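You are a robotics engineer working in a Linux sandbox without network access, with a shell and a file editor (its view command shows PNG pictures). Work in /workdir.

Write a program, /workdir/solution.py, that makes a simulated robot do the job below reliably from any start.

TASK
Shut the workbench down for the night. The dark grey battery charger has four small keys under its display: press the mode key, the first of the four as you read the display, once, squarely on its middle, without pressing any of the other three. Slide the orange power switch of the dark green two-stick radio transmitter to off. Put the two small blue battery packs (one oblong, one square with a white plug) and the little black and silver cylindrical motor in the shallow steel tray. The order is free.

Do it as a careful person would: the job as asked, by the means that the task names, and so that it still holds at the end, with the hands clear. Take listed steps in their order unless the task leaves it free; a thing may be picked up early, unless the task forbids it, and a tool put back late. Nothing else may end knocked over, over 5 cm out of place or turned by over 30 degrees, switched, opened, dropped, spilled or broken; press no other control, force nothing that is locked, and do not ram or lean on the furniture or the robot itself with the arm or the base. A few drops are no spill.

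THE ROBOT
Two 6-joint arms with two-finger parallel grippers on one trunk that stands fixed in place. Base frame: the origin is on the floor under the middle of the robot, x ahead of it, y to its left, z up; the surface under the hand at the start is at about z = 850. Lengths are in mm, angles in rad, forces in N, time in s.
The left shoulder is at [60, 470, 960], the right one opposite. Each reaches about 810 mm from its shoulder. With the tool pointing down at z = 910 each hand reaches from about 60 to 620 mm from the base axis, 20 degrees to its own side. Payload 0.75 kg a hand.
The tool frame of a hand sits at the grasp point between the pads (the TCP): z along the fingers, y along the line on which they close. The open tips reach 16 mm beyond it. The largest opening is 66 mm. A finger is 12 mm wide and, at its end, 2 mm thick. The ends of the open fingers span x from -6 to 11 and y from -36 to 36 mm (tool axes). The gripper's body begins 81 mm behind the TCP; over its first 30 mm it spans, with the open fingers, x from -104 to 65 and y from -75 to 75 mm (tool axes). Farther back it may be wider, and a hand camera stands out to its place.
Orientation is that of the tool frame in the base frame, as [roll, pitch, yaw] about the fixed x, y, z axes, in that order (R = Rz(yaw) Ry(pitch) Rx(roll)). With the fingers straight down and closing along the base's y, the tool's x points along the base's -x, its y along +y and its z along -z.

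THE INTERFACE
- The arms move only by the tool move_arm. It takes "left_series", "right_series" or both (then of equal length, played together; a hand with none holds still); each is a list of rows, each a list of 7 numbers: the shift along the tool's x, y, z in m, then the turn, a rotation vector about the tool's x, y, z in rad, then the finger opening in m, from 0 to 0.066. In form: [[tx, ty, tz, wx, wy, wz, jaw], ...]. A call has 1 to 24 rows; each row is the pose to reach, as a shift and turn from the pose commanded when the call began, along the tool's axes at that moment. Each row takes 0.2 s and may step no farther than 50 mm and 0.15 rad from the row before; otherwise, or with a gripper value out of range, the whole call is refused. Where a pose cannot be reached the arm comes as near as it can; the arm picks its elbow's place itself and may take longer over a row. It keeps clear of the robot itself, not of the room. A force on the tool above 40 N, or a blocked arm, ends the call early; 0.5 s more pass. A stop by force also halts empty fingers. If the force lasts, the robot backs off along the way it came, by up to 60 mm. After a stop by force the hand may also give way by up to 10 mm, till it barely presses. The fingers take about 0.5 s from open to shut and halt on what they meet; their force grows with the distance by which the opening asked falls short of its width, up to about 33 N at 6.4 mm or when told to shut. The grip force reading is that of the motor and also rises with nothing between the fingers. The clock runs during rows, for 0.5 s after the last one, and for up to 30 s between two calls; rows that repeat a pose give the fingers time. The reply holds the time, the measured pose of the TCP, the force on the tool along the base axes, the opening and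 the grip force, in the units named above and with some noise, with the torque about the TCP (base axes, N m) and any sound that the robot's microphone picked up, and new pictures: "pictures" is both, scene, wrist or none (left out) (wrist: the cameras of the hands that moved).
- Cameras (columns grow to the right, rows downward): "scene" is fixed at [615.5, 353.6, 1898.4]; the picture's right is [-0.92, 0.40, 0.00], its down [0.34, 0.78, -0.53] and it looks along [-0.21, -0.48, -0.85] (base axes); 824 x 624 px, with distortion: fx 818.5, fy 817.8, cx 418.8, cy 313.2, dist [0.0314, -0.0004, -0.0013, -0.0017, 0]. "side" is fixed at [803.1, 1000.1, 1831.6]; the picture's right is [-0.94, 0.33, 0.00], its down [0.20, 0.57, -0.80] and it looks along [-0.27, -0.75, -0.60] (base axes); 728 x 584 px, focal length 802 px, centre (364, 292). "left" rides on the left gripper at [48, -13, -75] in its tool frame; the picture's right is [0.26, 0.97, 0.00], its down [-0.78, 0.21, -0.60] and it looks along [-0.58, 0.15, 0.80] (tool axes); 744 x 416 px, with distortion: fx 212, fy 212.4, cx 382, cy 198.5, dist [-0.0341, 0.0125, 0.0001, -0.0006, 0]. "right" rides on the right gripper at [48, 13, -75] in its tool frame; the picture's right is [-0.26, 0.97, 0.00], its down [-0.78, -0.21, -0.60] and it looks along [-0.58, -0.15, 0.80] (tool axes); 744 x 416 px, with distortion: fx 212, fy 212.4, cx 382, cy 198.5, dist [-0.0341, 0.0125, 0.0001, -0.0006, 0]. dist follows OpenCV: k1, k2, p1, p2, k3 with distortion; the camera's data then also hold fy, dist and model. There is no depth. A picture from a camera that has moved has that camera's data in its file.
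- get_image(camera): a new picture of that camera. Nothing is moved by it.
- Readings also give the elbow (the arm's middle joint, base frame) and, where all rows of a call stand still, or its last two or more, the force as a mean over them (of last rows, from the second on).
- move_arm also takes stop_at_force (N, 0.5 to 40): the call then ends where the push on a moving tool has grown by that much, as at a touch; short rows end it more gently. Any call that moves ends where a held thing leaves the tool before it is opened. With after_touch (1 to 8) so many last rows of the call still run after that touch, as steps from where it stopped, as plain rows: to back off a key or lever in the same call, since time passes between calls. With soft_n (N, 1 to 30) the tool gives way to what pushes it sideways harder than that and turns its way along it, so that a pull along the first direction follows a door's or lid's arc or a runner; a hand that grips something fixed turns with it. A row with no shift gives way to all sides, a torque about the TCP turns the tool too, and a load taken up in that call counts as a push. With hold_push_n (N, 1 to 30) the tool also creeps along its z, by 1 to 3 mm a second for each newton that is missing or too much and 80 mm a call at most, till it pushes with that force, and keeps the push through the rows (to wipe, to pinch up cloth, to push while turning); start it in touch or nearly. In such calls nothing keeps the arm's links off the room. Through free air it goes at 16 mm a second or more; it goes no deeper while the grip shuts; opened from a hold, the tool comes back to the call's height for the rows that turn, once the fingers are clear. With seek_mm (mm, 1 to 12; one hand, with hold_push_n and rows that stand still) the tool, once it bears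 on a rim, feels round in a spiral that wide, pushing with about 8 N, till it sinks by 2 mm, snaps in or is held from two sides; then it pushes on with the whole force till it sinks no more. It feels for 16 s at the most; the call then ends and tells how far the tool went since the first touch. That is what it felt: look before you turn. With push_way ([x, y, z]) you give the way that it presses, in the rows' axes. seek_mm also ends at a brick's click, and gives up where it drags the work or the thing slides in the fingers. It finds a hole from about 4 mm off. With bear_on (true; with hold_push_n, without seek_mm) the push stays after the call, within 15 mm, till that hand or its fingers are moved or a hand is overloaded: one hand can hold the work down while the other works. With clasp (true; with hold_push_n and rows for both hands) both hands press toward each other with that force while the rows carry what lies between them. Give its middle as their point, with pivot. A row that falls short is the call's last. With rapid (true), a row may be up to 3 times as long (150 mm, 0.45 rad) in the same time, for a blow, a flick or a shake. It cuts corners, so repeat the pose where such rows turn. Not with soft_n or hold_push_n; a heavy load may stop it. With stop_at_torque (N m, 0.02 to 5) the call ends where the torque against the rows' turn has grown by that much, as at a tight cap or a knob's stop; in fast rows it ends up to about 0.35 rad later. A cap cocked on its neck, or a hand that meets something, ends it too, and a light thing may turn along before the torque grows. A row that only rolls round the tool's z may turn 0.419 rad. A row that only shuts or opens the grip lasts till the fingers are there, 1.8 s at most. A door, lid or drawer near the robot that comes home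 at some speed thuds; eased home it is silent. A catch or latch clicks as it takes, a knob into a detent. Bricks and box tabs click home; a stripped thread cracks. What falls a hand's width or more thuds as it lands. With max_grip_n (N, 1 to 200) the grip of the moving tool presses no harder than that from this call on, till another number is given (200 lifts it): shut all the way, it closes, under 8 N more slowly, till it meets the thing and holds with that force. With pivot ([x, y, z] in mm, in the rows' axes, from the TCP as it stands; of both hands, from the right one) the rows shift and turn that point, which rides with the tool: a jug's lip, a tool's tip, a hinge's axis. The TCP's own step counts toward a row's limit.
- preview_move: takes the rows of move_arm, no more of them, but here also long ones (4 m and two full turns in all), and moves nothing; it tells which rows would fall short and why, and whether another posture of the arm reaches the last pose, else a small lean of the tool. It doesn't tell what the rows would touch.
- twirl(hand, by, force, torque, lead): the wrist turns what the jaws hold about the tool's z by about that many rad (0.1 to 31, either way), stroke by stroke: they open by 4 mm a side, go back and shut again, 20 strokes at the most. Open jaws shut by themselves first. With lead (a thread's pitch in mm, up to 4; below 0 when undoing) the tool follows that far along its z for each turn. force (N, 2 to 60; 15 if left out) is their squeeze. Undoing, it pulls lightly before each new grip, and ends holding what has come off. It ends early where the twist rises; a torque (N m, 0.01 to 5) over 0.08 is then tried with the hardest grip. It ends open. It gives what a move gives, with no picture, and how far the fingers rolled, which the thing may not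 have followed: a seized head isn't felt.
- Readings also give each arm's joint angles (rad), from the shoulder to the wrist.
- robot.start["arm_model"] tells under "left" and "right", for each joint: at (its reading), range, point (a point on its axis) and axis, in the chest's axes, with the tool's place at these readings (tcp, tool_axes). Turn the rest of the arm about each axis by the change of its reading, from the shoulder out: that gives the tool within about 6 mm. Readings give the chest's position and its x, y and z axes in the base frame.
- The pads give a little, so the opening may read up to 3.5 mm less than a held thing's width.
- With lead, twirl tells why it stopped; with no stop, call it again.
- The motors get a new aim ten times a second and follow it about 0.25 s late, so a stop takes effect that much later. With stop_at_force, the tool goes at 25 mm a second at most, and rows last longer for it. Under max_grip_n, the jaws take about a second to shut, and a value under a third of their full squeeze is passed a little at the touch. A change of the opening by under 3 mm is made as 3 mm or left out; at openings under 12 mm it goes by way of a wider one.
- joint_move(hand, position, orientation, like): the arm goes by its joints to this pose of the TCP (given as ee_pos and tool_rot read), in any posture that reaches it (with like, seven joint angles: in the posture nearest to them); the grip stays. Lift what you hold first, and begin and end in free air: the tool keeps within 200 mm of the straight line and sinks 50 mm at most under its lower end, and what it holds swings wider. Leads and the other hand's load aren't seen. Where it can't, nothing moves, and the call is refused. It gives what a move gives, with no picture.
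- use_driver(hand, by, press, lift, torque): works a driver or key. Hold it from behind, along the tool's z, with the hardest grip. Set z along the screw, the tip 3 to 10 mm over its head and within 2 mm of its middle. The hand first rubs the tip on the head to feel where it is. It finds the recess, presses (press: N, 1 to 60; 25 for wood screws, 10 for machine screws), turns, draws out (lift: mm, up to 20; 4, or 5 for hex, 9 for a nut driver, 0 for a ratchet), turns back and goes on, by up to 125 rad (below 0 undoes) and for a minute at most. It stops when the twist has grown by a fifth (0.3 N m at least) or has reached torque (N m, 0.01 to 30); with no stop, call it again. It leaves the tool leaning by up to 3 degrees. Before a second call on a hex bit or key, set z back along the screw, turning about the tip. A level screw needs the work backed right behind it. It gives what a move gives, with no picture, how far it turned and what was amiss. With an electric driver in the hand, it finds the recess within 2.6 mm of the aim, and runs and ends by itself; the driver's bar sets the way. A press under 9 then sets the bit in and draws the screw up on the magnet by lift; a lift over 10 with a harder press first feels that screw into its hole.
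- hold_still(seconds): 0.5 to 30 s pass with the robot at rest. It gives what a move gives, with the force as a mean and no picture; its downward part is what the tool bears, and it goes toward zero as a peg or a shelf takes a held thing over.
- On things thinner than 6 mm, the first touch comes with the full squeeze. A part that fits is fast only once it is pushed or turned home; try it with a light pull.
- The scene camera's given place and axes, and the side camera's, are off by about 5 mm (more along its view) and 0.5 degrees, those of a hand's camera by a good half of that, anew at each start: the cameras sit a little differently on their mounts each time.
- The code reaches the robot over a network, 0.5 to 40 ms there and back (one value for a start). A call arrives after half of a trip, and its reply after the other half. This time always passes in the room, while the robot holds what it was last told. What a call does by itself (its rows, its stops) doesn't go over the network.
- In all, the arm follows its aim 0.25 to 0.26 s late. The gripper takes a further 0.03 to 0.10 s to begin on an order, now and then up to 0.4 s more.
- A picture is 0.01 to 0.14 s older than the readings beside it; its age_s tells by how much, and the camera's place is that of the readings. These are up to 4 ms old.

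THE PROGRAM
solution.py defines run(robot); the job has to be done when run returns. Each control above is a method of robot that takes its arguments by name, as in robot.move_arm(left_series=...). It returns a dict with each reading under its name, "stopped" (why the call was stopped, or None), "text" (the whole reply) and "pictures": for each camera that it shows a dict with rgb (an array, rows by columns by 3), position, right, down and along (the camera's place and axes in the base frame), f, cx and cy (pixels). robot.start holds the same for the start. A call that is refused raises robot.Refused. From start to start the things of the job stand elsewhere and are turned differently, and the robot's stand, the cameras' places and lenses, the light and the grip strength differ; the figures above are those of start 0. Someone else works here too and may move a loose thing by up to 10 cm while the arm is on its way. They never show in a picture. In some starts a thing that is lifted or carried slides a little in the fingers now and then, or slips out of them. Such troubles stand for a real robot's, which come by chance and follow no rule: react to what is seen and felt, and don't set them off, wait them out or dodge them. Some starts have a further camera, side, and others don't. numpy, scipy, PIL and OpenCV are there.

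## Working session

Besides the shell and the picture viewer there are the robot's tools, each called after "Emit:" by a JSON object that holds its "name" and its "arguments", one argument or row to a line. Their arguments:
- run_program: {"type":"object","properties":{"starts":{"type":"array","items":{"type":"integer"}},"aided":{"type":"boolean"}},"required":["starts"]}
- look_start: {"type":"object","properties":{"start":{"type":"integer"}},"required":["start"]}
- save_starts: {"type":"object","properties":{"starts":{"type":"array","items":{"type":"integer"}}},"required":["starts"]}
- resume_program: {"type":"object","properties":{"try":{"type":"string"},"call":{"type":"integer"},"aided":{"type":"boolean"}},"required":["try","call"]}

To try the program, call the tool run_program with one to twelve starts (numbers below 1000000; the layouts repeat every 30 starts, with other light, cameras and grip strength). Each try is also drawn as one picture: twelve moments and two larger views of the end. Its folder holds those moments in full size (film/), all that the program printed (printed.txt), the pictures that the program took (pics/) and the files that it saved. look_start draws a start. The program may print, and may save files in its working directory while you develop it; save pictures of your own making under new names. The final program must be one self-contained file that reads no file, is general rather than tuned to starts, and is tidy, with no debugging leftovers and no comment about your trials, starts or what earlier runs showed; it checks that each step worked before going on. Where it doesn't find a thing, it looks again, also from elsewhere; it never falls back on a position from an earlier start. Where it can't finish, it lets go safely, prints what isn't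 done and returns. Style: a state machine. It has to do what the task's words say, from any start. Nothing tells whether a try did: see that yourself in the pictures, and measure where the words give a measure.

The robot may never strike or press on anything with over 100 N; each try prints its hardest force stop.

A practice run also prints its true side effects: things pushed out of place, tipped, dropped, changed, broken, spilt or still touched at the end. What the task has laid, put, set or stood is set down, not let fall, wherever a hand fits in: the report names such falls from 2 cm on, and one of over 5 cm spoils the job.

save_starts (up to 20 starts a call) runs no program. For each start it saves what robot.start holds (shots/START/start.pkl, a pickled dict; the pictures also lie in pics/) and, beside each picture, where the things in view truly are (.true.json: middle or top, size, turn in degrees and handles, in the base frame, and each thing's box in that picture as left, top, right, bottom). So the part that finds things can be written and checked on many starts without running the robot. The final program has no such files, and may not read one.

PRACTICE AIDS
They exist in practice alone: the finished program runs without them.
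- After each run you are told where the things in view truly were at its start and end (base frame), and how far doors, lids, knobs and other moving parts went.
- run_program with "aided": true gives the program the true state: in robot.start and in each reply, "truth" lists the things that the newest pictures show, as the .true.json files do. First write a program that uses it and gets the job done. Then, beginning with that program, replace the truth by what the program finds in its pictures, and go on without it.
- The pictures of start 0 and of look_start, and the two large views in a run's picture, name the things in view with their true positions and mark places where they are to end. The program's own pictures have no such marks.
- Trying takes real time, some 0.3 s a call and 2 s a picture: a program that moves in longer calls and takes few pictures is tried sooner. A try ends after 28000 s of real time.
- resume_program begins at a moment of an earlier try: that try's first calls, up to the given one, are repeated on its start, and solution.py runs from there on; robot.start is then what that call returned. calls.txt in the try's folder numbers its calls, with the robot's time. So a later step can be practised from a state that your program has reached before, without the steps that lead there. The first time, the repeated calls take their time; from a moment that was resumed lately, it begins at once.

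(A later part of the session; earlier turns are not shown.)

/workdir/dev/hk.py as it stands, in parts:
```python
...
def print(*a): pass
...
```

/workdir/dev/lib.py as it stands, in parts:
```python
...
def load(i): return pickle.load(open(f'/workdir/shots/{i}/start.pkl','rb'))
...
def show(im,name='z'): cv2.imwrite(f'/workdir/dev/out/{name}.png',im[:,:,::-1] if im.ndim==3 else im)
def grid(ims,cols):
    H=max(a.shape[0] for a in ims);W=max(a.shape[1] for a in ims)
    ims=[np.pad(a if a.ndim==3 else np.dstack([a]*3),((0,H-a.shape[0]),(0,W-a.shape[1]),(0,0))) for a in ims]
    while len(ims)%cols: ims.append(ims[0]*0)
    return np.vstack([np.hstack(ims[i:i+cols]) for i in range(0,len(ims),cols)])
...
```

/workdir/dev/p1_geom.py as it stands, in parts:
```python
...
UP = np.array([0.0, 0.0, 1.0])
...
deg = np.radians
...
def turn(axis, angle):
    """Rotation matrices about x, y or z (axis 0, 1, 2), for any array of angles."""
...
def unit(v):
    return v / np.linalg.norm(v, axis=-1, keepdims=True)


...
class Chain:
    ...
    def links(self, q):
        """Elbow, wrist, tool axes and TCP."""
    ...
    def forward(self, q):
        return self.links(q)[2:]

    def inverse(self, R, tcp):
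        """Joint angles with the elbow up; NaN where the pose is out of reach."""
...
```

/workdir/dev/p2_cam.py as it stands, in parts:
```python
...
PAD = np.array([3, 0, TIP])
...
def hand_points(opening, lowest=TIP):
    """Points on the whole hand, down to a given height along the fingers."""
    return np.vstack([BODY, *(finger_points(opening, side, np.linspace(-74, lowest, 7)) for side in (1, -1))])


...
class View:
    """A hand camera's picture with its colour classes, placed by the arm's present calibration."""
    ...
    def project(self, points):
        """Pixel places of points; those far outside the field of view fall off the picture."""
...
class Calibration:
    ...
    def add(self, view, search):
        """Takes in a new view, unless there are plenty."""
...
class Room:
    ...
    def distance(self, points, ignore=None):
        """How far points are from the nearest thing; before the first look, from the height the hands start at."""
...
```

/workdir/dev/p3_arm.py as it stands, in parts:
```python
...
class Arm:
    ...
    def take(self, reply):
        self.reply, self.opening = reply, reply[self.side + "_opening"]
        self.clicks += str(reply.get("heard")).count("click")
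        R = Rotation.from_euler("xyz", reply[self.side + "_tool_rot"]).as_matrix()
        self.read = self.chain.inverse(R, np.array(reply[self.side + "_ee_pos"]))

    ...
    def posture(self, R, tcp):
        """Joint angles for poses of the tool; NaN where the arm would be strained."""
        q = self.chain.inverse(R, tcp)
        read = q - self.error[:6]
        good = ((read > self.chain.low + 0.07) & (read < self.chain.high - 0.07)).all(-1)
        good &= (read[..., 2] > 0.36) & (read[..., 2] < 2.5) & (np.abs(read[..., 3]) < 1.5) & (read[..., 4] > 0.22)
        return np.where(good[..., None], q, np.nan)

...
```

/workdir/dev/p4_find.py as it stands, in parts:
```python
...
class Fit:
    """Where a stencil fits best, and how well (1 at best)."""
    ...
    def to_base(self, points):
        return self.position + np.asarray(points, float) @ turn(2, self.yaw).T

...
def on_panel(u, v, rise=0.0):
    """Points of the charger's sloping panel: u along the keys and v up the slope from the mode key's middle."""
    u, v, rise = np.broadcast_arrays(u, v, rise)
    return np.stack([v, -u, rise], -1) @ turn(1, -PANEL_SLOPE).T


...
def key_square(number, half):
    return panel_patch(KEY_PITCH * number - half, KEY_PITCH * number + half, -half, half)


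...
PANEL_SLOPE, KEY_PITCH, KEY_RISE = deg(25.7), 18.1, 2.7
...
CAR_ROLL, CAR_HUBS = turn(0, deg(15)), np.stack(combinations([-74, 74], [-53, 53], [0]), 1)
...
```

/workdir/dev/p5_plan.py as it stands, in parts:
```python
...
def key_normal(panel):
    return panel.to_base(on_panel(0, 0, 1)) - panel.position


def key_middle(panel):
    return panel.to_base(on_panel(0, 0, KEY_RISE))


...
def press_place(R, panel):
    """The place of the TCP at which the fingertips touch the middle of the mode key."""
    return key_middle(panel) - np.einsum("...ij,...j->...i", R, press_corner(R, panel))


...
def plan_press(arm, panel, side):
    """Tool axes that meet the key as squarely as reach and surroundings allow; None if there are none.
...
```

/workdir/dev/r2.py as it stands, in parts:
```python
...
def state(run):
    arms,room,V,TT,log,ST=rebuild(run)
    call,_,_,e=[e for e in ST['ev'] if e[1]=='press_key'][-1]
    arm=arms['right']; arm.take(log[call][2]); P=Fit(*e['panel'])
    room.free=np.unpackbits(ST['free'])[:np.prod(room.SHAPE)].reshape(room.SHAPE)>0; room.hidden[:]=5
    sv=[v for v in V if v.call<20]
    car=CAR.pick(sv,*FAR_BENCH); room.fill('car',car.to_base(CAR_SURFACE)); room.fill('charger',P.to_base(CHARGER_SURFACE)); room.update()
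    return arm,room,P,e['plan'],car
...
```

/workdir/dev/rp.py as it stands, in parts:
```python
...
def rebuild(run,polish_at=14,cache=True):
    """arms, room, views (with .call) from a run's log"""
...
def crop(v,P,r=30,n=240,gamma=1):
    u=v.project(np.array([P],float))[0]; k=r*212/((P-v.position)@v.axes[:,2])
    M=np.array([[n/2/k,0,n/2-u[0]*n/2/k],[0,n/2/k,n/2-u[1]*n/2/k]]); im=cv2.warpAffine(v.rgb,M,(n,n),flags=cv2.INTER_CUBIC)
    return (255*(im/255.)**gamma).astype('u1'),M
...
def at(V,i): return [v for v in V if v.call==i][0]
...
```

Emit:
{"name": "run_program", "arguments": {
  "starts": [29],
  "aided": true
}}

```text
start 29: the program ran to its end; ended at 413 s after 257 calls; force stops 4, the hardest at 40 N; side effects: none; picture: runs/054_start29/film.png
truly, at the start (base frame, mm): charger mode key middle [759.0, -212.0, 883.0], slid to -0.0 (shut 0.0, open 1.0); radio power switch middle [406.0, 47.0, 892.0], slid to 10.0 (shut 0.0, open 10.0); flat battery pack middle [291.0, -100.0, 856.0], turned 66.0 degrees; steel parts tray top [420.0, -183.0, 852.0], turned -90.0 degrees; small battery pack middle [253.0, -220.0, 855.0], turned 172.0 degrees; brushless motor middle [519.0, -255.0, 858.0], turned 39.0 degrees; charger minus key middle [761.0, -230.0, 883.0], slid to -0.0 (shut 0.0, open 1.0); charger plus key middle [764.0, -248.0, 883.0], slid to -0.0 (shut 0.0, open 1.0); charger start key middle [766.0, -265.0, 883.0], slid to -0.0 (shut 0.0, open 1.0); steel parts tray middle [420.0, -183.0, 860.0], turned -90.0 degrees; steering stick middle [434.0, 1.0, 913.0], turned to 0.0 degrees (shut 0.0, open 25.0); front right wheel middle [581.0, -280.0, 966.0], turned to -0.0 degrees (shut 0.0, open 360.0); pickup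 body shell middle [689.0, 455.0, 888.0], turned -90.0 degrees; radio transmitter middle [434.0, 47.0, 869.0], turned -90.0 degrees; front left wheel middle [581.0, -382.0, 938.0], turned to -0.0 degrees (shut 0.0, open 360.0); throttle stick middle [434.0, 93.0, 913.0], turned to -0.0 degrees (shut 0.0, open 25.0)
truly, at the end (base frame, mm): charger mode key middle [759.0, -212.0, 883.0], slid to -0.0 (shut 0.0, open 1.0); radio power switch middle [406.0, 47.0, 892.0], slid to 10.0 (shut 0.0, open 10.0); flat battery pack middle [291.0, -100.0, 856.0], turned 66.0 degrees; steel parts tray top [420.0, -183.0, 852.0], turned -90.0 degrees; small battery pack middle [253.0, -220.0, 855.0], turned 172.0 degrees; brushless motor middle [519.0, -255.0, 858.0], turned 39.0 degrees; charger minus key middle [761.0, -230.0, 883.0], slid to -0.0 (shut 0.0, open 1.0); charger plus key middle [764.0, -248.0, 883.0], slid to -0.0 (shut 0.0, open 1.0); charger start key middle [767.0, -265.0, 883.0], slid to -0.0 (shut 0.0, open 1.0); battery charger middle [806.0, -232.0, 881.0], turned 152.0 degrees; rear right wheel middle [736.0, -280.0, 966.0], turned to -0.0 degrees (shut 0.0, open 360.0); crawler battery socket middle [682.0, -293.0, 948.0], turned 90.0 degrees; pack wire middle [829.0, -131.0, 884.0]; pack wire middle [834.0, -129.0, 880.0]; cream pack plug middle [690.0, -258.0, 1009.0], turned 96.0 degrees; controller lead middle [684.0, -298.0, 971.0]
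truly, parts that move: charger mode key slides from 0 (shut) to 1 (open) mm: -0 at the start, -0 to 1.2 on the way, -0 at the end; radio power switch slides from 0 (shut) to 10 (open) mm: 10 at the start, 10 to 10 on the way, 10 at the end; charger minus key slides from 0 (shut) to 1 (open) mm: -0 at the start, -0 to -0 on the way, -0 at the end; charger plus key slides from 0 (shut) to 1 (open) mm: -0 at the start, -0 to -0 on the way, -0 at the end; charger start key slides from 0 (shut) to 1 (open) mm: -0 at the start, -0 to -0 on the way, -0 at the end; steering stick turns from 0 (shut) to 25 (open) degrees: 0 at the start, 0 to 0 on the way, 0 at the end; front right wheel turns from 0 (shut) to 360 (open) degrees: -0 at the start, -0 to -0 on the way, -0 at the end; front left wheel turns from 0 (shut) to 360 (open) degrees: -0 at the start, -0 to -0 on the way, -0 at the end
[  50.4  -30.9   53.9 -110.5   65.4  -40.9] [ 23.2 -59.7 -76.8] [ 764.  -214.3  881.2] 8 0.35
L uw {0: 23, 1: 1} [15.2  0.   0. ] [3.2 0.  0. ]
aim {'x0': 2}
p {'1': 13, '0++': 11} [5.3 2.1 0.1 1.1 0.5 0.  0. ] [2.  1.5 1.5 1.8 0.6 0.  0. ]
stops {'press': 4}
p uw 1/1 h3.6 k1.2
1:12,12,44>6,12,42 1:10,12,43>4,13,42 0++:8,14,46>4,18,47 0++:31,-2,31>22,1,27 0++:12,10,38>5,9,35 0++:15,9,41>5,10,36 1:13,12,45>7,13,43 1:11,12,45>5,13,43 1:8,15,48>4,17,47 0++:8,17,50>4,21,51 0++:11,9,37>7,8,35 0++:15,9,41>7,9,37 1:13,12,46>7,13,44 1:11,12,45>6,13,44 1:10,15,47>4,15,46 0++:14,9,38>6,9,34 1:13,12,46>8,13,44 1:12,13,46>4,14,44 1:11,14,46>4,15,45 0++:7,16,47>4,19,50 0++:31,-2,32>21,1,26 1:16,12,46>6,14,43 1:8,13,44>4,13,43 0++:13,9,39>4,9,35
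```

```bash
cd /workdir/dev; cat > t1.py <<'E'
from r2 import *
arm,room,P,R0,car=state('050_start29'); n=key_normal(P); H=hand_points(0,-40)
print(car,P,car.to_base(CAR_HUBS@CAR_ROLL.T))
def rep(q):
    R,t=arm.chain.forward(q); p=H@R.T+t; d=room.distance(p); e,w,_,_=arm.chain.links(q)
    print((q*100).round(),(n@R*100).round(),'wrist',w,'tip',t+R@PAD,'low',p[:,2].min()-850,H[p[:,2].argmin()])
    for i in d.argsort()[:3]: print('   ',d[i].round(),H[i],p[i])
q=np.array([50.4,-30.9,53.9,-110.5,65.4,-40.9])/100; rep(q)
P2=Fit(np.array([764,-214.3,881.2]),deg(8),1)
for pos in ([763.8,-214,882.5],[760,-214,882.5],[757,-214,882.5]):
    P1=Fit(np.array(pos),deg(8),1); R=plan_press(arm,P1,1); rep(arm.posture(R,press_place(R,P1))); rep(arm.chain.inverse(R,press_place(R,P2)))
E
python t1.py; cat ../runs/054_start29/calls.txt | sed -n 28,75p | cut -c1-60 | awk '{printf "%s | ",$0}'
```

```text
[ 658.5 -334.   952. ] 1 0.46 [ 764.5 -214.7  881. ] 7 0.34 [[ 585.2 -386.2  938.3]
 [ 583.8 -283.8  965.7]
 [ 733.2 -384.2  938.3]
 [ 731.8 -281.8  965.7]]
[  50.  -31.   54. -110.   65.  -41.] [ 22. -59. -78.] wrist [ 570.9 -188.2  984.6] tip [ 761.6 -219.9  888.6] low 12.508529968559742 [-19.  75. -81.]
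    13.0 [ 64. -23. -72.] [ 690.1 -265.8  957.7]
    13.0 [ 64.    7.7 -72. ] [ 676.  -269.1  930.7]
    14.0 [ 64.   -7.7 -72. ] [ 683.1 -267.5  944.2]
[  51.  -28.   49. -111.   69.  -40.] [ 24. -60. -77.] wrist [ 571.9 -181.9  980.7] tip [ 762.7 -218.5  886.5] low 9.223303560359 [-19.  75. -81.]
    16.0 [ 64. -23. -72.] [ 689.4 -262.5  955. ]
    17.0 [ 64.   -7.7 -72. ] [ 682.4 -264.   941.4]
    17.0 [ 64.    7.7 -72. ] [ 675.4 -265.5  927.8]
[  51.  -28.   49. -111.   69.  -40.] [ 24. -60. -77.] wrist [ 572.1 -182.2  979.4] tip [ 762.9 -218.8  885.2] low 7.9233035603589315 [-19.  75. -81.]
    16.0 [ 64.   -7.7 -72. ] [ 682.6 -264.3  940.1]
    16.0 [ 64. -23. -72.] [ 689.6 -262.8  953.7]
    18.0 [ 64.    7.7 -72. ] [ 675.6 -265.8  926.5]
[  52.  -30.   53. -114.   68.  -37.] [ 24. -60. -77.] wrist [ 568.1 -181.9  980.7] tip [ 758.9 -218.5  886.5] low 9.223303560358772 [-19.  75. -81.]
    17.0 [ 64.   -7.7 -72. ] [ 678.6 -264.   941.4]
    18.0 [ 64.    7.7 -72. ] [ 671.6 -265.5  927.8]
    19.0 [ 64. -23. -72.] [ 685.6 -262.5  955. ]
[  51.  -28.   49. -111.   69.  -40.] [ 24. -60. -77.] wrist [ 572.1 -182.2  979.4] tip [ 762.9 -218.8  885.2] low 7.9233035603589315 [-19.  75. -81.]
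    16.0 [ 64.   -7.7 -72. ] [ 682.6 -264.3  940.1]
    16.0 [ 64. -23. -72.] [ 689.6 -262.8  953.7]
    18.0 [ 64.    7.7 -72. ] [ 675.6 -265.8  926.5]
[  52.  -31.   56. -115.   68.  -34.] [ 24. -60. -77.] wrist [ 565.1 -181.9  980.7] tip [ 755.9 -218.5  886.5] low 9.223303560359 [-19.  75. -81.]
    17.0 [ 64.   -7.7 -72. ] [ 675.6 -264.   941.4]
    19.0 [ 64.    7.7 -72. ] [ 668.6 -265.5  927.8]
    21.0 [ 64. -23. -72.] [ 682.6 -262.5  955. ]
[  51.  -28.   49. -111.   69.  -40.] [ 24. -60. -77.] wrist [ 572.1 -182.2  979.4] tip [ 762.9 -218.8  885.2] low 7.9233035603589315 [-19.  75. -81.]
    16.0 [ 64.   -7.7 -72. ] [ 682.6 -264.3  940.1]
    16.0 [ 64. -23. -72.] [ 689.6 -262.8  953.7]
    18.0 [ 64.    7.7 -72. ] [ 675.6 -265.8  926.5]
28 115.5 s move_arm | 29 117.4 s move_arm | 30 119.8 s move_arm | 31 127.5 s move_arm | 32 129.8 s move_arm | 33 131.7 s move_arm | 34 136.2 s move_arm | 35 139.1 s move_arm | 36 142.6 s move_arm | 37 144.5 s move_arm | 38 150.5 s move_arm | 39 155.6 s move_arm | 40 156.9 s move_arm | 41 158.1 s move_arm | 42 159.2 s move_arm | 43 160.1 s move_arm | 44 161.6 s move_arm | 45 162.8 s move_arm | 46 163.9 s move_arm | 47 164.9 s move_arm | 48 166.2 s move_arm | 49 167.3 s move_arm | 50 168.5 s move_arm | 51 169.6 s move_arm | 52 170.3 s move_arm | 53 171.0 s move_arm | 54 172.1 s move_arm | 55 173.6 s move_arm | 56 174.7 s move_arm | 57 175.8 s move_arm | 58 176.6 s joint_move | 59 177.6 s move_arm | 60 179.1 s move_arm | 61 180.4 s move_arm | 62 182.1 s move_arm | 63 183.5 s move_arm | 64 184.7 s move_arm | 65 185.8 s move_arm | 66 186.9 s move_arm | 67 188.2 s move_arm | 68 189.3 s move_arm | 69 190.5 s move_arm | 70 192.0 s move_arm | 71 192.7 s move_arm | 72 193.5 s move_arm | 73 194.4 s move_arm | 74 195.9 s move_arm | 75 197.2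 s move_arm | 
```

```bash
cd /workdir/dev; cat > t2.py <<'E'
import pickle,glob,json,numpy as np,lib
np.set_printoptions(precision=0,suppress=True,linewidth=190)
seen={}
for f in glob.glob('/workdir/shots/*/pics/*.true.json'):
    T=json.load(open(f)); T=T if isinstance(T,list) else T.get('things',T)
    k=[t for t in T if 'mode key' in t['name']]
    if not k: continue
    d=np.array([759,-212,883])-k[0]['centre']
    for t in T:
        if 'centre' not in t: continue
        c=np.array(t['centre'])+d
        if 540<c[0]<780 and -345<c[1]<-100: seen.setdefault((t['name'],tuple(np.round(c/8))),(c,t.get('size'),t.get('yaw_deg',t.get('turn'))))
done=set()
for (n,_),v in sorted(seen.items()):
    if n in done and 'wire' not in n and 'lead' not in n: continue
    done.add(n); print(n,*v)
E
python t2.py | head -60
```

```text
balance wire [ 660. -293.  996.] None None
balance wire [ 661. -293.  996.] None None
balance wire [ 662. -290.  995.] None None
battery strap [ 675. -268. 1003.] None None
charger minus key [ 761. -230.  883.] None None
charger mode key [ 759. -212.  883.] None None
charger plus key [ 764. -248.  883.] None None
charger start key [ 766. -265.  883.] None None
cream pack balance plug [ 656. -276.  988.] [4.0, 9.0, 8.0] None
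front right wheel [ 581. -280.  966.] None None
light kit lead [ 593. -285.  859.] [29.0, 57.0, 7.0] None
right steering knuckle [ 582. -291.  963.] None None
steering tie rod [ 566. -332.  957.] None None
```

```bash
cd /workdir/dev; python - <<'E'
L=[l.split() for l in open('../runs/054_start29/calls.txt')]
L=[l for l in L if l and l[0].isdigit()]
t=[float(l[1]) for l in L]
print([ (L[i][0]) for i in range(2,len(L)) if t[i]-t[i-1]<0.85 and t[i-1]-t[i-2]<0.85 and t[i-2]-t[i-3]>0.9], [l[0] for l in L if 'joint' in l[3]])
E
cat > ../solution.py <<'E'
E
cat p[1-6]_*.py > ../solution.py; cat >> ../solution.py <<'E'

def run(robot):
    import pickle
    print(robot.start['right_ee_pos'],robot.start['right_tool_rot'],robot.start['right_contact_force'],robot.start['right_joint angles'])
    for c in ('scene','right','side'):
        try: robot.get_image(camera=c)
        except Exception as e: print(e)
    for pos,tgt in (((560,-40,1000),(660,-240,930)),((570,-30,1130),(670,-250,940)),((680,30,960),(660,-230,930))):
        z=unit(np.array(tgt,float)-pos); side=unit(np.cross(UP,z)); up=np.cross(z,side)
        R=np.c_[up,np.cross(z,up),z]@turn(1,0.35)
        try:
            r=robot.joint_move(hand='left',position=list(map(float,pos)),orientation=Rotation.from_matrix(R).as_euler('xyz').tolist()); robot.get_image(camera='left')
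        except Exception as e: print(e)
E
```

```text
['53', '72', '85', '95', '120', '134', '143', '187', '210', '221', '256'] ['1', '2', '58', '168', '174', '244']
```

Emit:
{"name": "resume_program", "arguments": {
  "try": "054_start29",
  "call": 143
}}

```text
start 29: the program ran to its end; ended at 284 s after 8 calls; force stops 1, the hardest at 40 N; side effects: charger mode is still touched; picture: runs/055_start29/film.png
truly, at the start (base frame, mm): charger mode key middle [759.0, -212.0, 883.0], slid to -0.0 (shut 0.0, open 1.0); radio power switch middle [406.0, 47.0, 892.0], slid to 10.0 (shut 0.0, open 10.0); flat battery pack middle [291.0, -100.0, 856.0], turned 66.0 degrees; steel parts tray top [420.0, -183.0, 852.0], turned -90.0 degrees; small battery pack middle [253.0, -220.0, 855.0], turned 172.0 degrees; brushless motor middle [519.0, -255.0, 858.0], turned 39.0 degrees; charger minus key middle [761.0, -230.0, 883.0], slid to -0.0 (shut 0.0, open 1.0); charger plus key middle [764.0, -248.0, 883.0], slid to -0.0 (shut 0.0, open 1.0); charger start key middle [766.0, -265.0, 883.0], slid to -0.0 (shut 0.0, open 1.0); steel parts tray middle [420.0, -183.0, 860.0], turned -90.0 degrees; steering stick middle [434.0, 1.0, 913.0], turned to 0.0 degrees (shut 0.0, open 25.0); front right wheel middle [581.0, -280.0, 966.0], turned to -0.0 degrees (shut 0.0, open 360.0); pickup body shell middle [689.0, 455.0, 888.0], turned -90.0 degrees; radio transmitter middle [434.0, 47.0, 869.0], turned -90.0 degrees; front left wheel middle [581.0, -382.0, 938.0], turned to -0.0 degrees (shut 0.0, open 360.0); throttle stick middle [434.0, 93.0, 913.0], turned to -0.0 degrees (shut 0.0, open 25.0)
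truly, at the end (base frame, mm): charger mode key middle [759.0, -212.0, 883.0], slid to -0.0 (shut 0.0, open 1.0); radio power switch middle [396.0, 43.0, 892.0], slid to 10.0 (shut 0.0, open 10.0); flat battery pack middle [291.0, -100.0, 856.0], turned 66.0 degrees; steel parts tray top [420.0, -183.0, 852.0], turned -90.0 degrees; small battery pack middle [253.0, -220.0, 855.0], turned 172.0 degrees; brushless motor middle [519.0, -255.0, 858.0], turned 39.0 degrees; charger minus key middle [761.0, -230.0, 883.0], slid to -0.0 (shut 0.0, open 1.0); charger plus key middle [764.0, -248.0, 883.0], slid to -0.0 (shut 0.0, open 1.0); charger start key middle [767.0, -265.0, 883.0], slid to -0.0 (shut 0.0, open 1.0); battery charger middle [806.0, -232.0, 881.0], turned -98.0 degrees; rear right wheel middle [736.0, -280.0, 966.0], turned to -0.0 degrees (shut 0.0, open 360.0); pack wire middle [829.0, -131.0, 884.0]; crawler battery socket middle [682.0, -293.0, 948.0], turned 90.0 degrees; pack wire middle [834.0, -129.0, 880.0]; controller lead middle [684.0, -298.0, 971.0]; balance plug guard middle [837.0, -122.0, 858.0], turned -98.0 degrees
truly, parts that move: charger mode key slides from 0 (shut) to 1 (open) mm: -0 at the start, -0 to 1.2 on the way, -0 at the end; radio power switch slides from 0 (shut) to 10 (open) mm: 10 at the start, 10 to 10 on the way, 10 at the end; charger minus key slides from 0 (shut) to 1 (open) mm: -0 at the start, -0 to -0 on the way, -0 at the end; charger plus key slides from 0 (shut) to 1 (open) mm: -0 at the start, -0 to -0 on the way, -0 at the end; charger start key slides from 0 (shut) to 1 (open) mm: -0 at the start, -0 to -0 on the way, -0 at the end; steering stick turns from 0 (shut) to 25 (open) degrees: 0 at the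 start, 0 to 0 on the way, 0 at the end; front right wheel turns from 0 (shut) to 360 (open) degrees: -0 at the start, -0 to -0 on the way, -0 at the end; front left wheel turns from 0 (shut) to 360 (open) degrees: -0 at the start, -0 to -0 on the way, -0 at the end
[749.5, -218.8, 893.5] [-1.995, -0.094, -1.64] [2.1, 2.1, 5.0] [0.49, 1.04, 0.0, 0.819, -1.237, 0.581, -0.223]
it found no way there; nothing moved
```

```bash
cd /workdir/dev; ls ../runs/055_start29/pics; python - <<'E'
import glob,cv2,numpy as np
from lib import show,grid
ims=[]
fs=sorted(glob.glob(f'/workdir/runs/055_start29/pics/*.png'))[-5:]
for f in fs:
    im=cv2.imread(f)[:,:,::-1]
    if 'scene' in f or 'side' in f: im=cv2.resize(im[100:400,100:500],None,fx=2,fy=2,interpolation=cv2.INTER_CUBIC)
    ims.append(cv2.resize((255*(im/255.)**0.6).astype('u1'),(744,500 if 'scene' in f or 'side' in f else 416)))
ims=[np.pad(i,((0,500-len(i)),(0,0),(0,0))) for i in ims]
print(fs); show(grid(ims,2))
E
```

```text
173_scene.json
173_scene.png
174_right.json
174_right.png
175_side.json
175_side.png
177_left.json
177_left.png
179_left.json
179_left.png
['/workdir/runs/055_start29/pics/173_scene.png', '/workdir/runs/055_start29/pics/174_right.png', '/workdir/runs/055_start29/pics/175_side.png', '/workdir/runs/055_start29/pics/177_left.png', '/workdir/runs/055_start29/pics/179_left.png']
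```

View /workdir/dev/out/z.png

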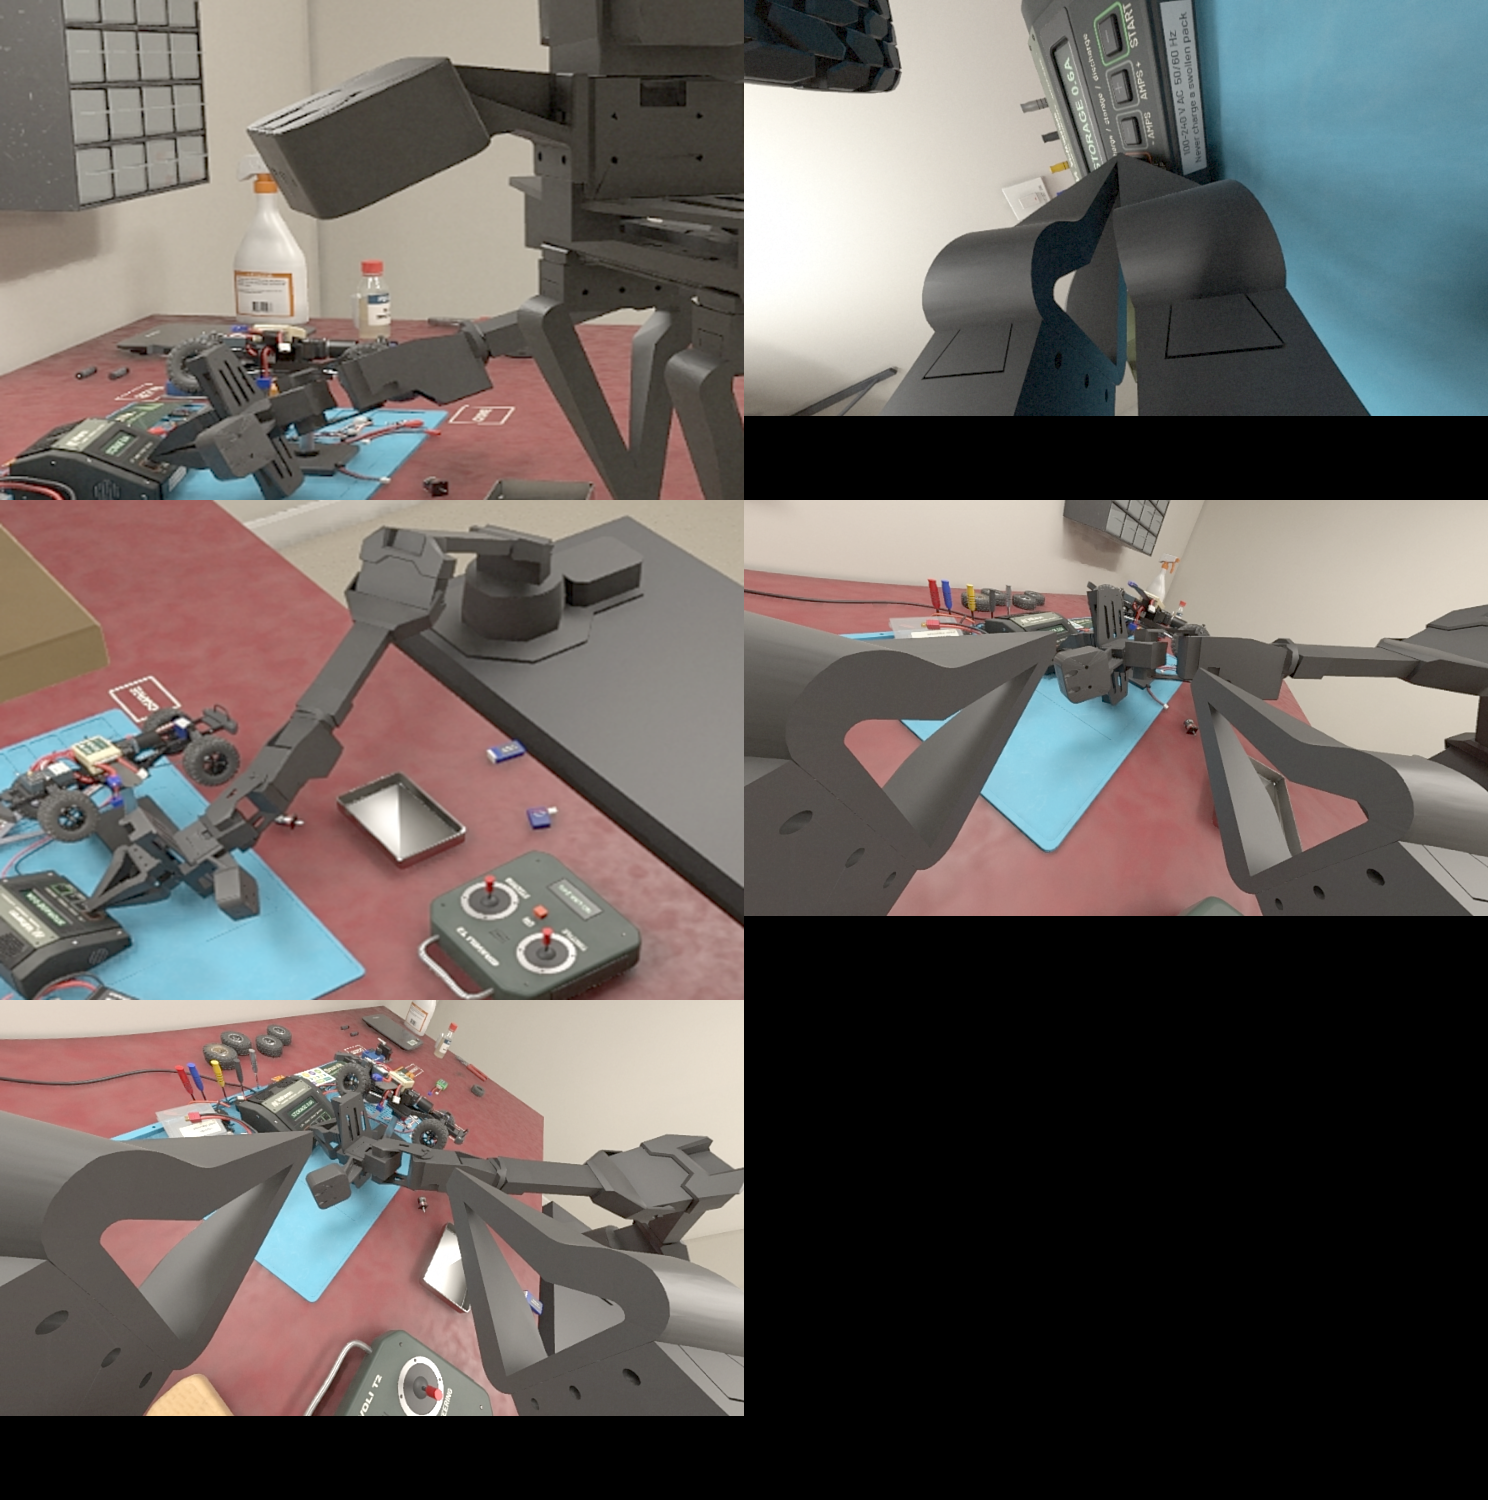

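```bash
cd /workdir/dev; cat > t2.py <<'E'
from r2 import *
import json
arms,room,V,TT,log,ST=rebuild('050_start29'); arm=arms['right']; arm.error=ST['err'][0]
P=Fit(np.array([764,-214.3,881.2]),deg(8),1)
pic=json.load(open('/workdir/runs/055_start29/pics/174_right.json')); pic['rgb']=cv2.imread('/workdir/runs/055_start29/pics/174_right.png')[:,:,::-1].copy()
arm.take({'right_opening':0,'right_ee_pos':[749.5, -218.8, 893.5],'right_tool_rot':[-1.995, -0.094, -1.64]})
ref=log[78][2]['pictures']['right']; pic={**ref,'rgb':pic['rgb']}
v=View(arm,pic); ims=[]
def draw(v,P):
    im,M=crop(v,P.to_base(on_panel(18,0)),45,600,0.5); im=im.copy()
    f=lambda X:(v.project(np.array(X,float))@M[:,:2].T+M[:,2])
    for k in range(4):
        cv2.polylines(im,[(f(P.to_base(key_square(k,7.8)))*16).astype('i4')],True,(255,255,0),1,cv2.LINE_AA,4)
        cv2.polylines(im,[(f(P.to_base(key_square(k,5.5)+on_panel(0,0,KEY_RISE)))*16).astype('i4')],True,(0,255,255),1,cv2.LINE_AA,4)
    R,t=v.arm.chain.forward(v.angles+v.arm.error[:6])
    for p in ([8.5,0,16],[-1.5,1,16]): cv2.circle(im,tuple(f([t+R@p])[0].astype(int)),3,(255,0,255),-1)
    return im
R,t=arm.chain.forward(arm.q); n=key_normal(P); print(arm.q*100,n@R*100,[(t+R@p-key_middle(P))@turn(2,P.yaw)@turn(1,-PANEL_SLOPE) for p in ([8.5,0,16],[-1.5,1,16])])
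ims=[draw(v,P),draw(at(V,78),Fit(np.array([764.5,-214.7,881]),deg(7),1))]
for run,i in (('050_start29',-1),('051_start29',-1),('050_start28',-1)):
    _,_,V2,_,_,S2=rebuild(run); P2=Fit(*S2['ev'][-1][3]['panel']); print(run,[x.call for x in V2[-3:]])
    ims.append(crop(V2[-1],P2.to_base(on_panel(27,36)),60,600,0.7)[0])
show(grid(ims,3))
E
python t2.py
```

```text
[  49.4  -33.1   61.8 -126.    57.3  -22.3] [ 18.3 -64.3 -74.4] [array([  2.9, -10.8,   5.6]), array([ 3.4, -1. ,  3.1])]
050_start29 [77, 78, 90]
051_start29 [34, 35, 41]
050_start28 [77, 78, 89]
```

View /workdir/dev/out/z.png

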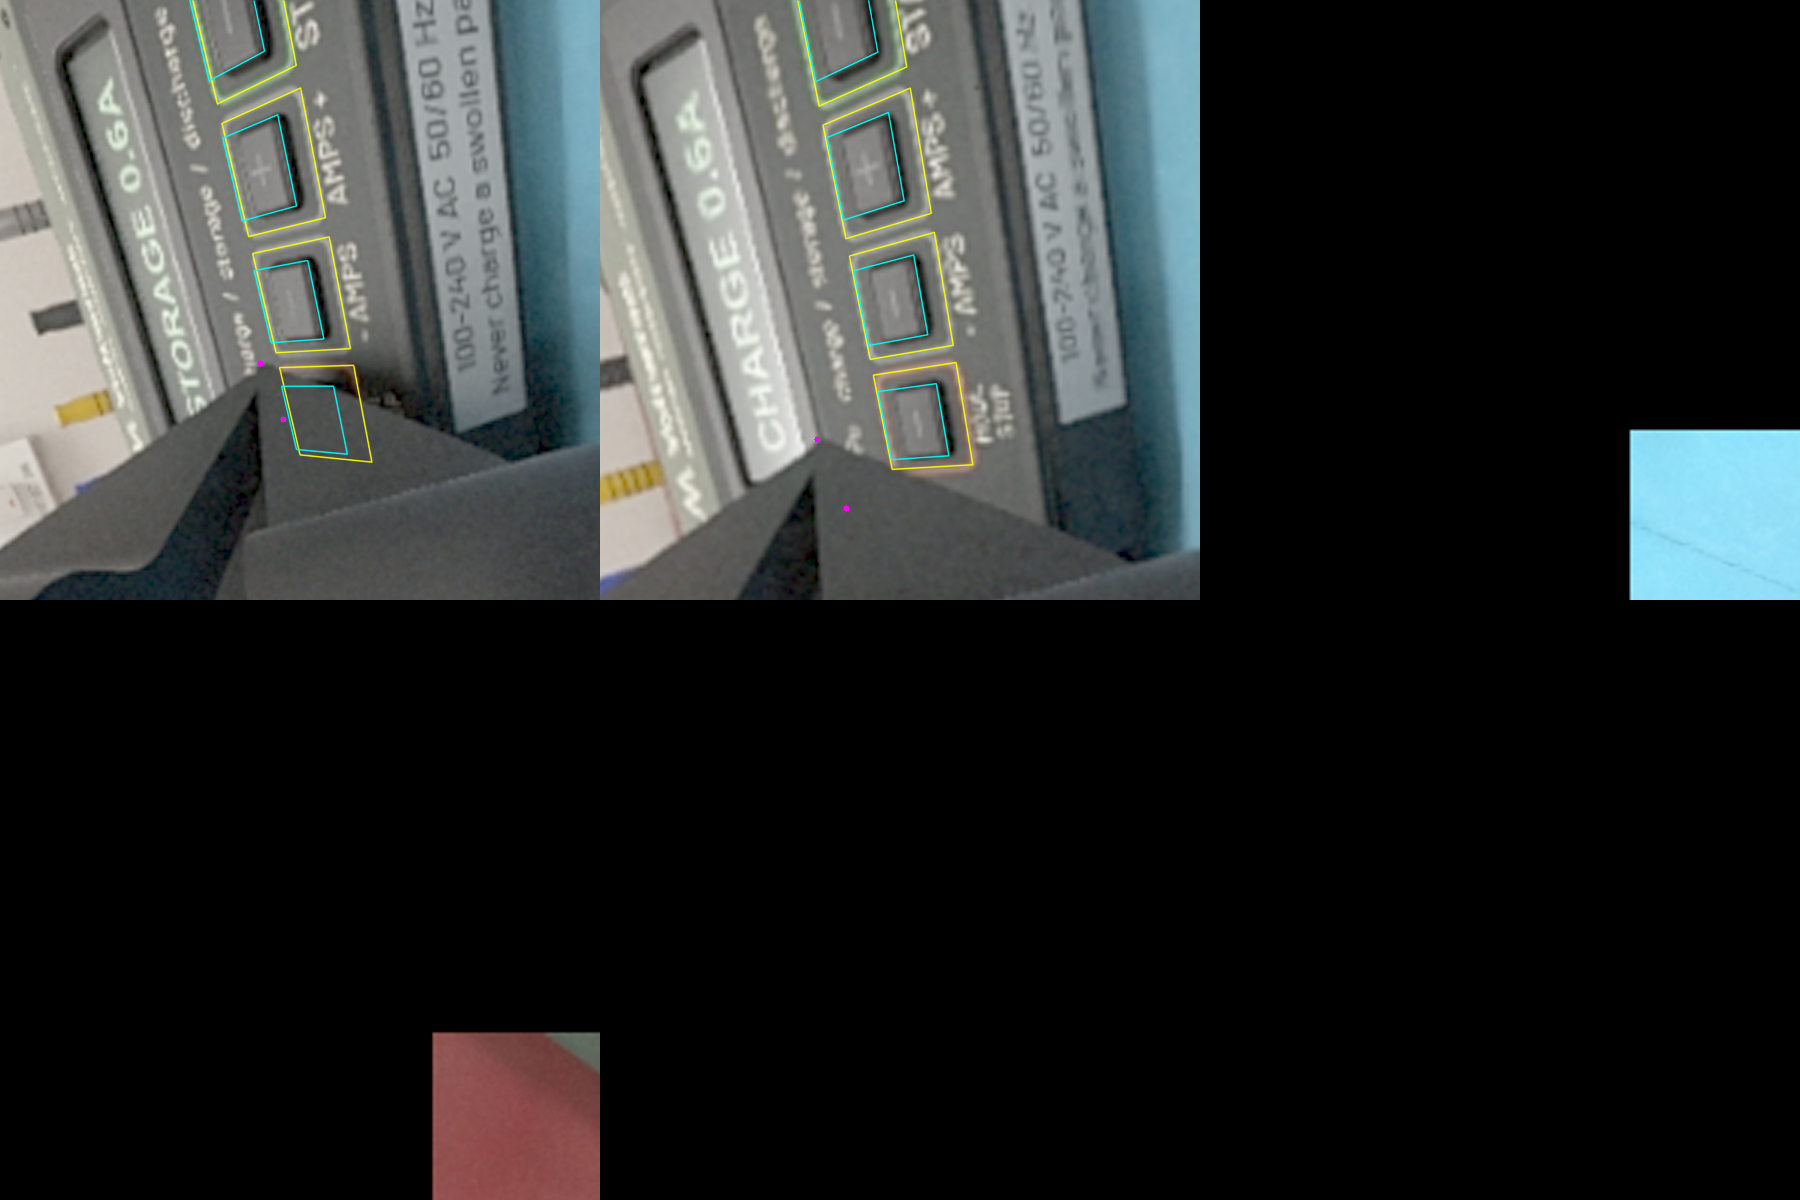

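```bash
cd /workdir/dev; python - <<'E'
import glob,cv2,numpy as np
from lib import show,grid
ims=[]
for r in ('050_start29','051_start29','040_start24','050_start28'):
    f=sorted(glob.glob(f'/workdir/runs/{r}/film/*.png'))
    for g in (f[0],f[-1]):
        im=cv2.imread(g)[:,:,::-1]; h,w=im.shape[:2]
        ims.append(cv2.resize((255*(im[int(h*.48):int(h*.75),:int(w*.3)]/255.)**0.7).astype('u1'),(700,470),interpolation=cv2.INTER_CUBIC))
print(im.shape); show(grid(ims[1::2],2))
E
```

```text
(400, 640, 3)
```

View /workdir/dev/out/z.png

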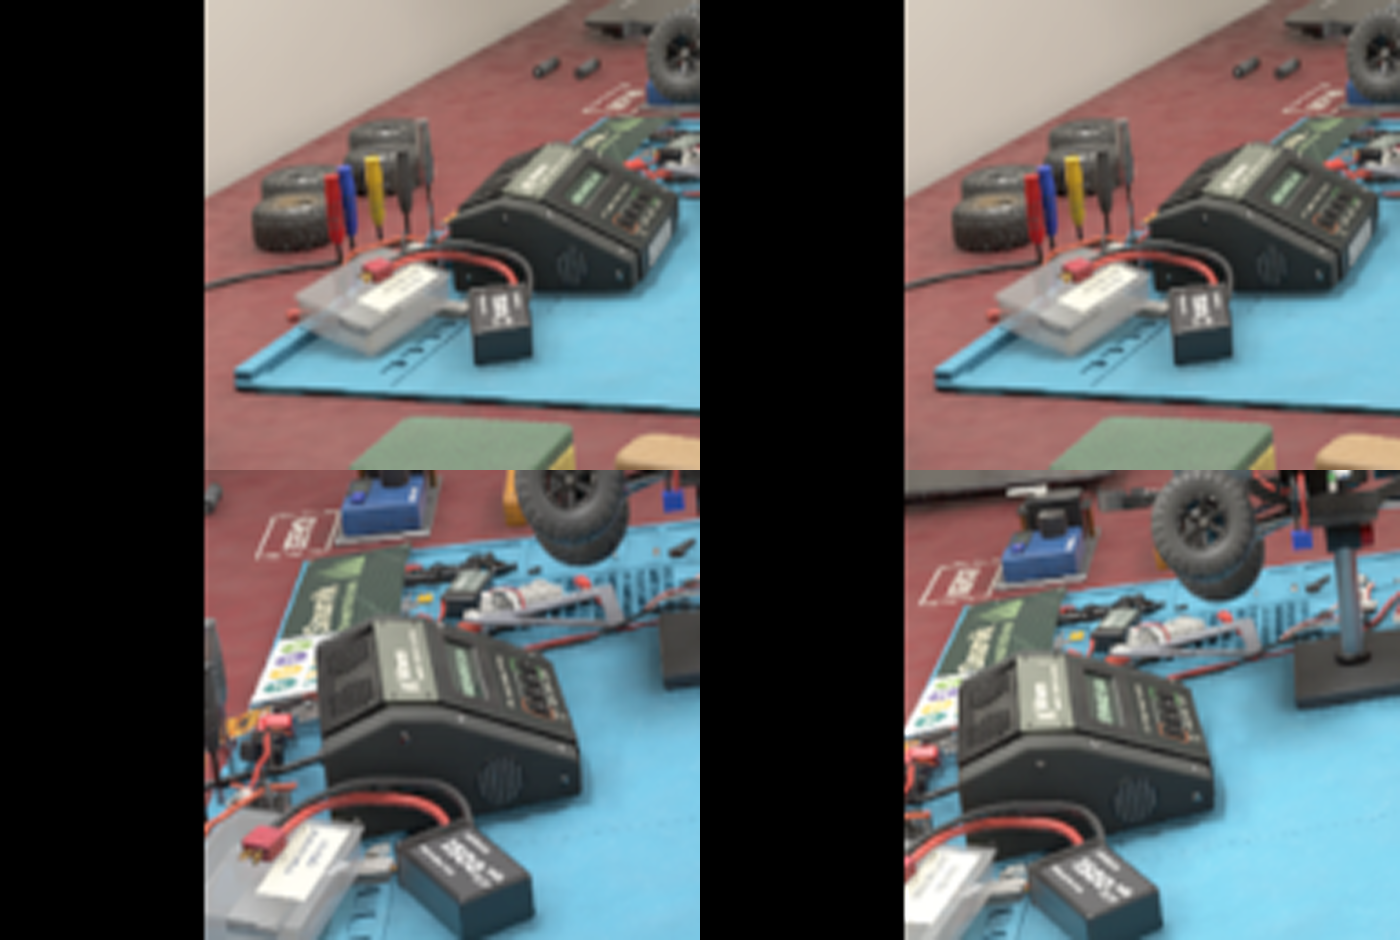

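```bash
cd /workdir/dev; cat > ../solution.py <<'E'
def run(robot):
    robot.get_image(camera='right')
E
```

```text
(no output)
```

Emit:
{"name": "resume_program", "arguments": {
  "try": "050_start29",
  "call": 89
}}

```text
start 29: the program ran to its end; ended at 284 s after 1 calls; force stops 0; side effects: none; picture: runs/056_start29/film.png
truly, at the start (base frame, mm): charger mode key middle [759.0, -212.0, 883.0], slid to -0.0 (shut 0.0, open 1.0); radio power switch middle [406.0, 47.0, 892.0], slid to 10.0 (shut 0.0, open 10.0); flat battery pack middle [291.0, -100.0, 856.0], turned 66.0 degrees; steel parts tray top [420.0, -183.0, 852.0], turned -90.0 degrees; small battery pack middle [253.0, -220.0, 855.0], turned 172.0 degrees; brushless motor middle [519.0, -255.0, 858.0], turned 39.0 degrees; charger minus key middle [761.0, -230.0, 883.0], slid to -0.0 (shut 0.0, open 1.0); charger plus key middle [764.0, -248.0, 883.0], slid to -0.0 (shut 0.0, open 1.0); charger start key middle [766.0, -265.0, 883.0], slid to -0.0 (shut 0.0, open 1.0); steel parts tray middle [420.0, -183.0, 860.0], turned -90.0 degrees; steering stick middle [434.0, 1.0, 913.0], turned to 0.0 degrees (shut 0.0, open 25.0); front right wheel middle [581.0, -280.0, 966.0], turned to -0.0 degrees (shut 0.0, open 360.0); pickup body shell middle [689.0, 455.0, 888.0], turned -90.0 degrees; radio transmitter middle [434.0, 47.0, 869.0], turned -90.0 degrees; front left wheel middle [581.0, -382.0, 938.0], turned to -0.0 degrees (shut 0.0, open 360.0); throttle stick middle [434.0, 93.0, 913.0], turned to -0.0 degrees (shut 0.0, open 25.0)
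truly, at the end (base frame, mm): charger mode key middle [759.0, -212.0, 883.0], slid to -0.0 (shut 0.0, open 1.0); radio power switch middle [393.0, 47.0, 892.0], slid to -0.0 (shut 0.0, open 10.0); flat battery pack middle [411.0, -209.0, 858.0], turned 52.0 degrees; steel parts tray top [420.0, -183.0, 852.0], turned -90.0 degrees; small battery pack middle [426.0, -153.0, 857.0], turned 171.0 degrees; brushless motor middle [438.0, -189.0, 860.0], turned 39.0 degrees; charger minus key middle [761.0, -230.0, 883.0], slid to -0.0 (shut 0.0, open 1.0); charger plus key middle [764.0, -248.0, 883.0], slid to -0.0 (shut 0.0, open 1.0); charger start key middle [766.0, -265.0, 883.0], slid to -0.0 (shut 0.0, open 1.0); rear right wheel middle [736.0, -280.0, 966.0], turned to -0.0 degrees (shut 0.0, open 360.0); crawler battery socket middle [682.0, -293.0, 948.0], turned 90.0 degrees; cream pack plug middle [690.0, -258.0, 1009.0], turned 96.0 degrees; battery strap middle [675.0, -268.0, 1003.0], turned to 180.0 degrees (shut 0.0, open 180.0); battery charger middle [806.0, -232.0, 881.0], turned 155.0 degrees; crawler chassis middle [663.0, -331.0, 967.0], turned -90.0 degrees; battery pack middle [678.0, -331.0, 989.0], turned -90.0 degrees
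truly, parts that move: charger mode key slides from 0 (shut) to 1 (open) mm: -0 at the start, -0 to 1.2 on the way, -0 at the end; radio power switch slides from 0 (shut) to 10 (open) mm: 10 at the start, -0 to 10 on the way, -0 at the end; charger minus key slides from 0 (shut) to 1 (open) mm: -0 at the start, -0 to -0 on the way, -0 at the end; charger plus key slides from 0 (shut) to 1 (open) mm: -0 at the start, -0 to -0 on the way, -0 at the end; charger start key slides from 0 (shut) to 1 (open) mm: -0 at the start, -0 to -0 on the way, -0 at the end; steering stick turns from 0 (shut) to 25 (open) degrees: 0 at the start, 0 to 0 on the way, 0 at the end; front right wheel turns from 0 (shut) to 360 (open) degrees: -0 at the start, -0 to -0 on the way, -0 at the end; front left wheel turns from 0 (shut) to 360 (open) degrees: -0 at the start, -0 to -0 on the way, -0 at the end
```

```bash
cd /workdir/dev; python - <<'E'
import glob,cv2,numpy as np
from lib import show,grid
f=sorted(glob.glob('/workdir/runs/056_start29/pics/*right.png'))[-1]
im=cv2.imread(f)[:,:,::-1]
show(cv2.resize(np.rot90(im[:200,250:500],-1),None,fx=3,fy=3,interpolation=cv2.INTER_CUBIC))
E
```

```text
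(no output)
```

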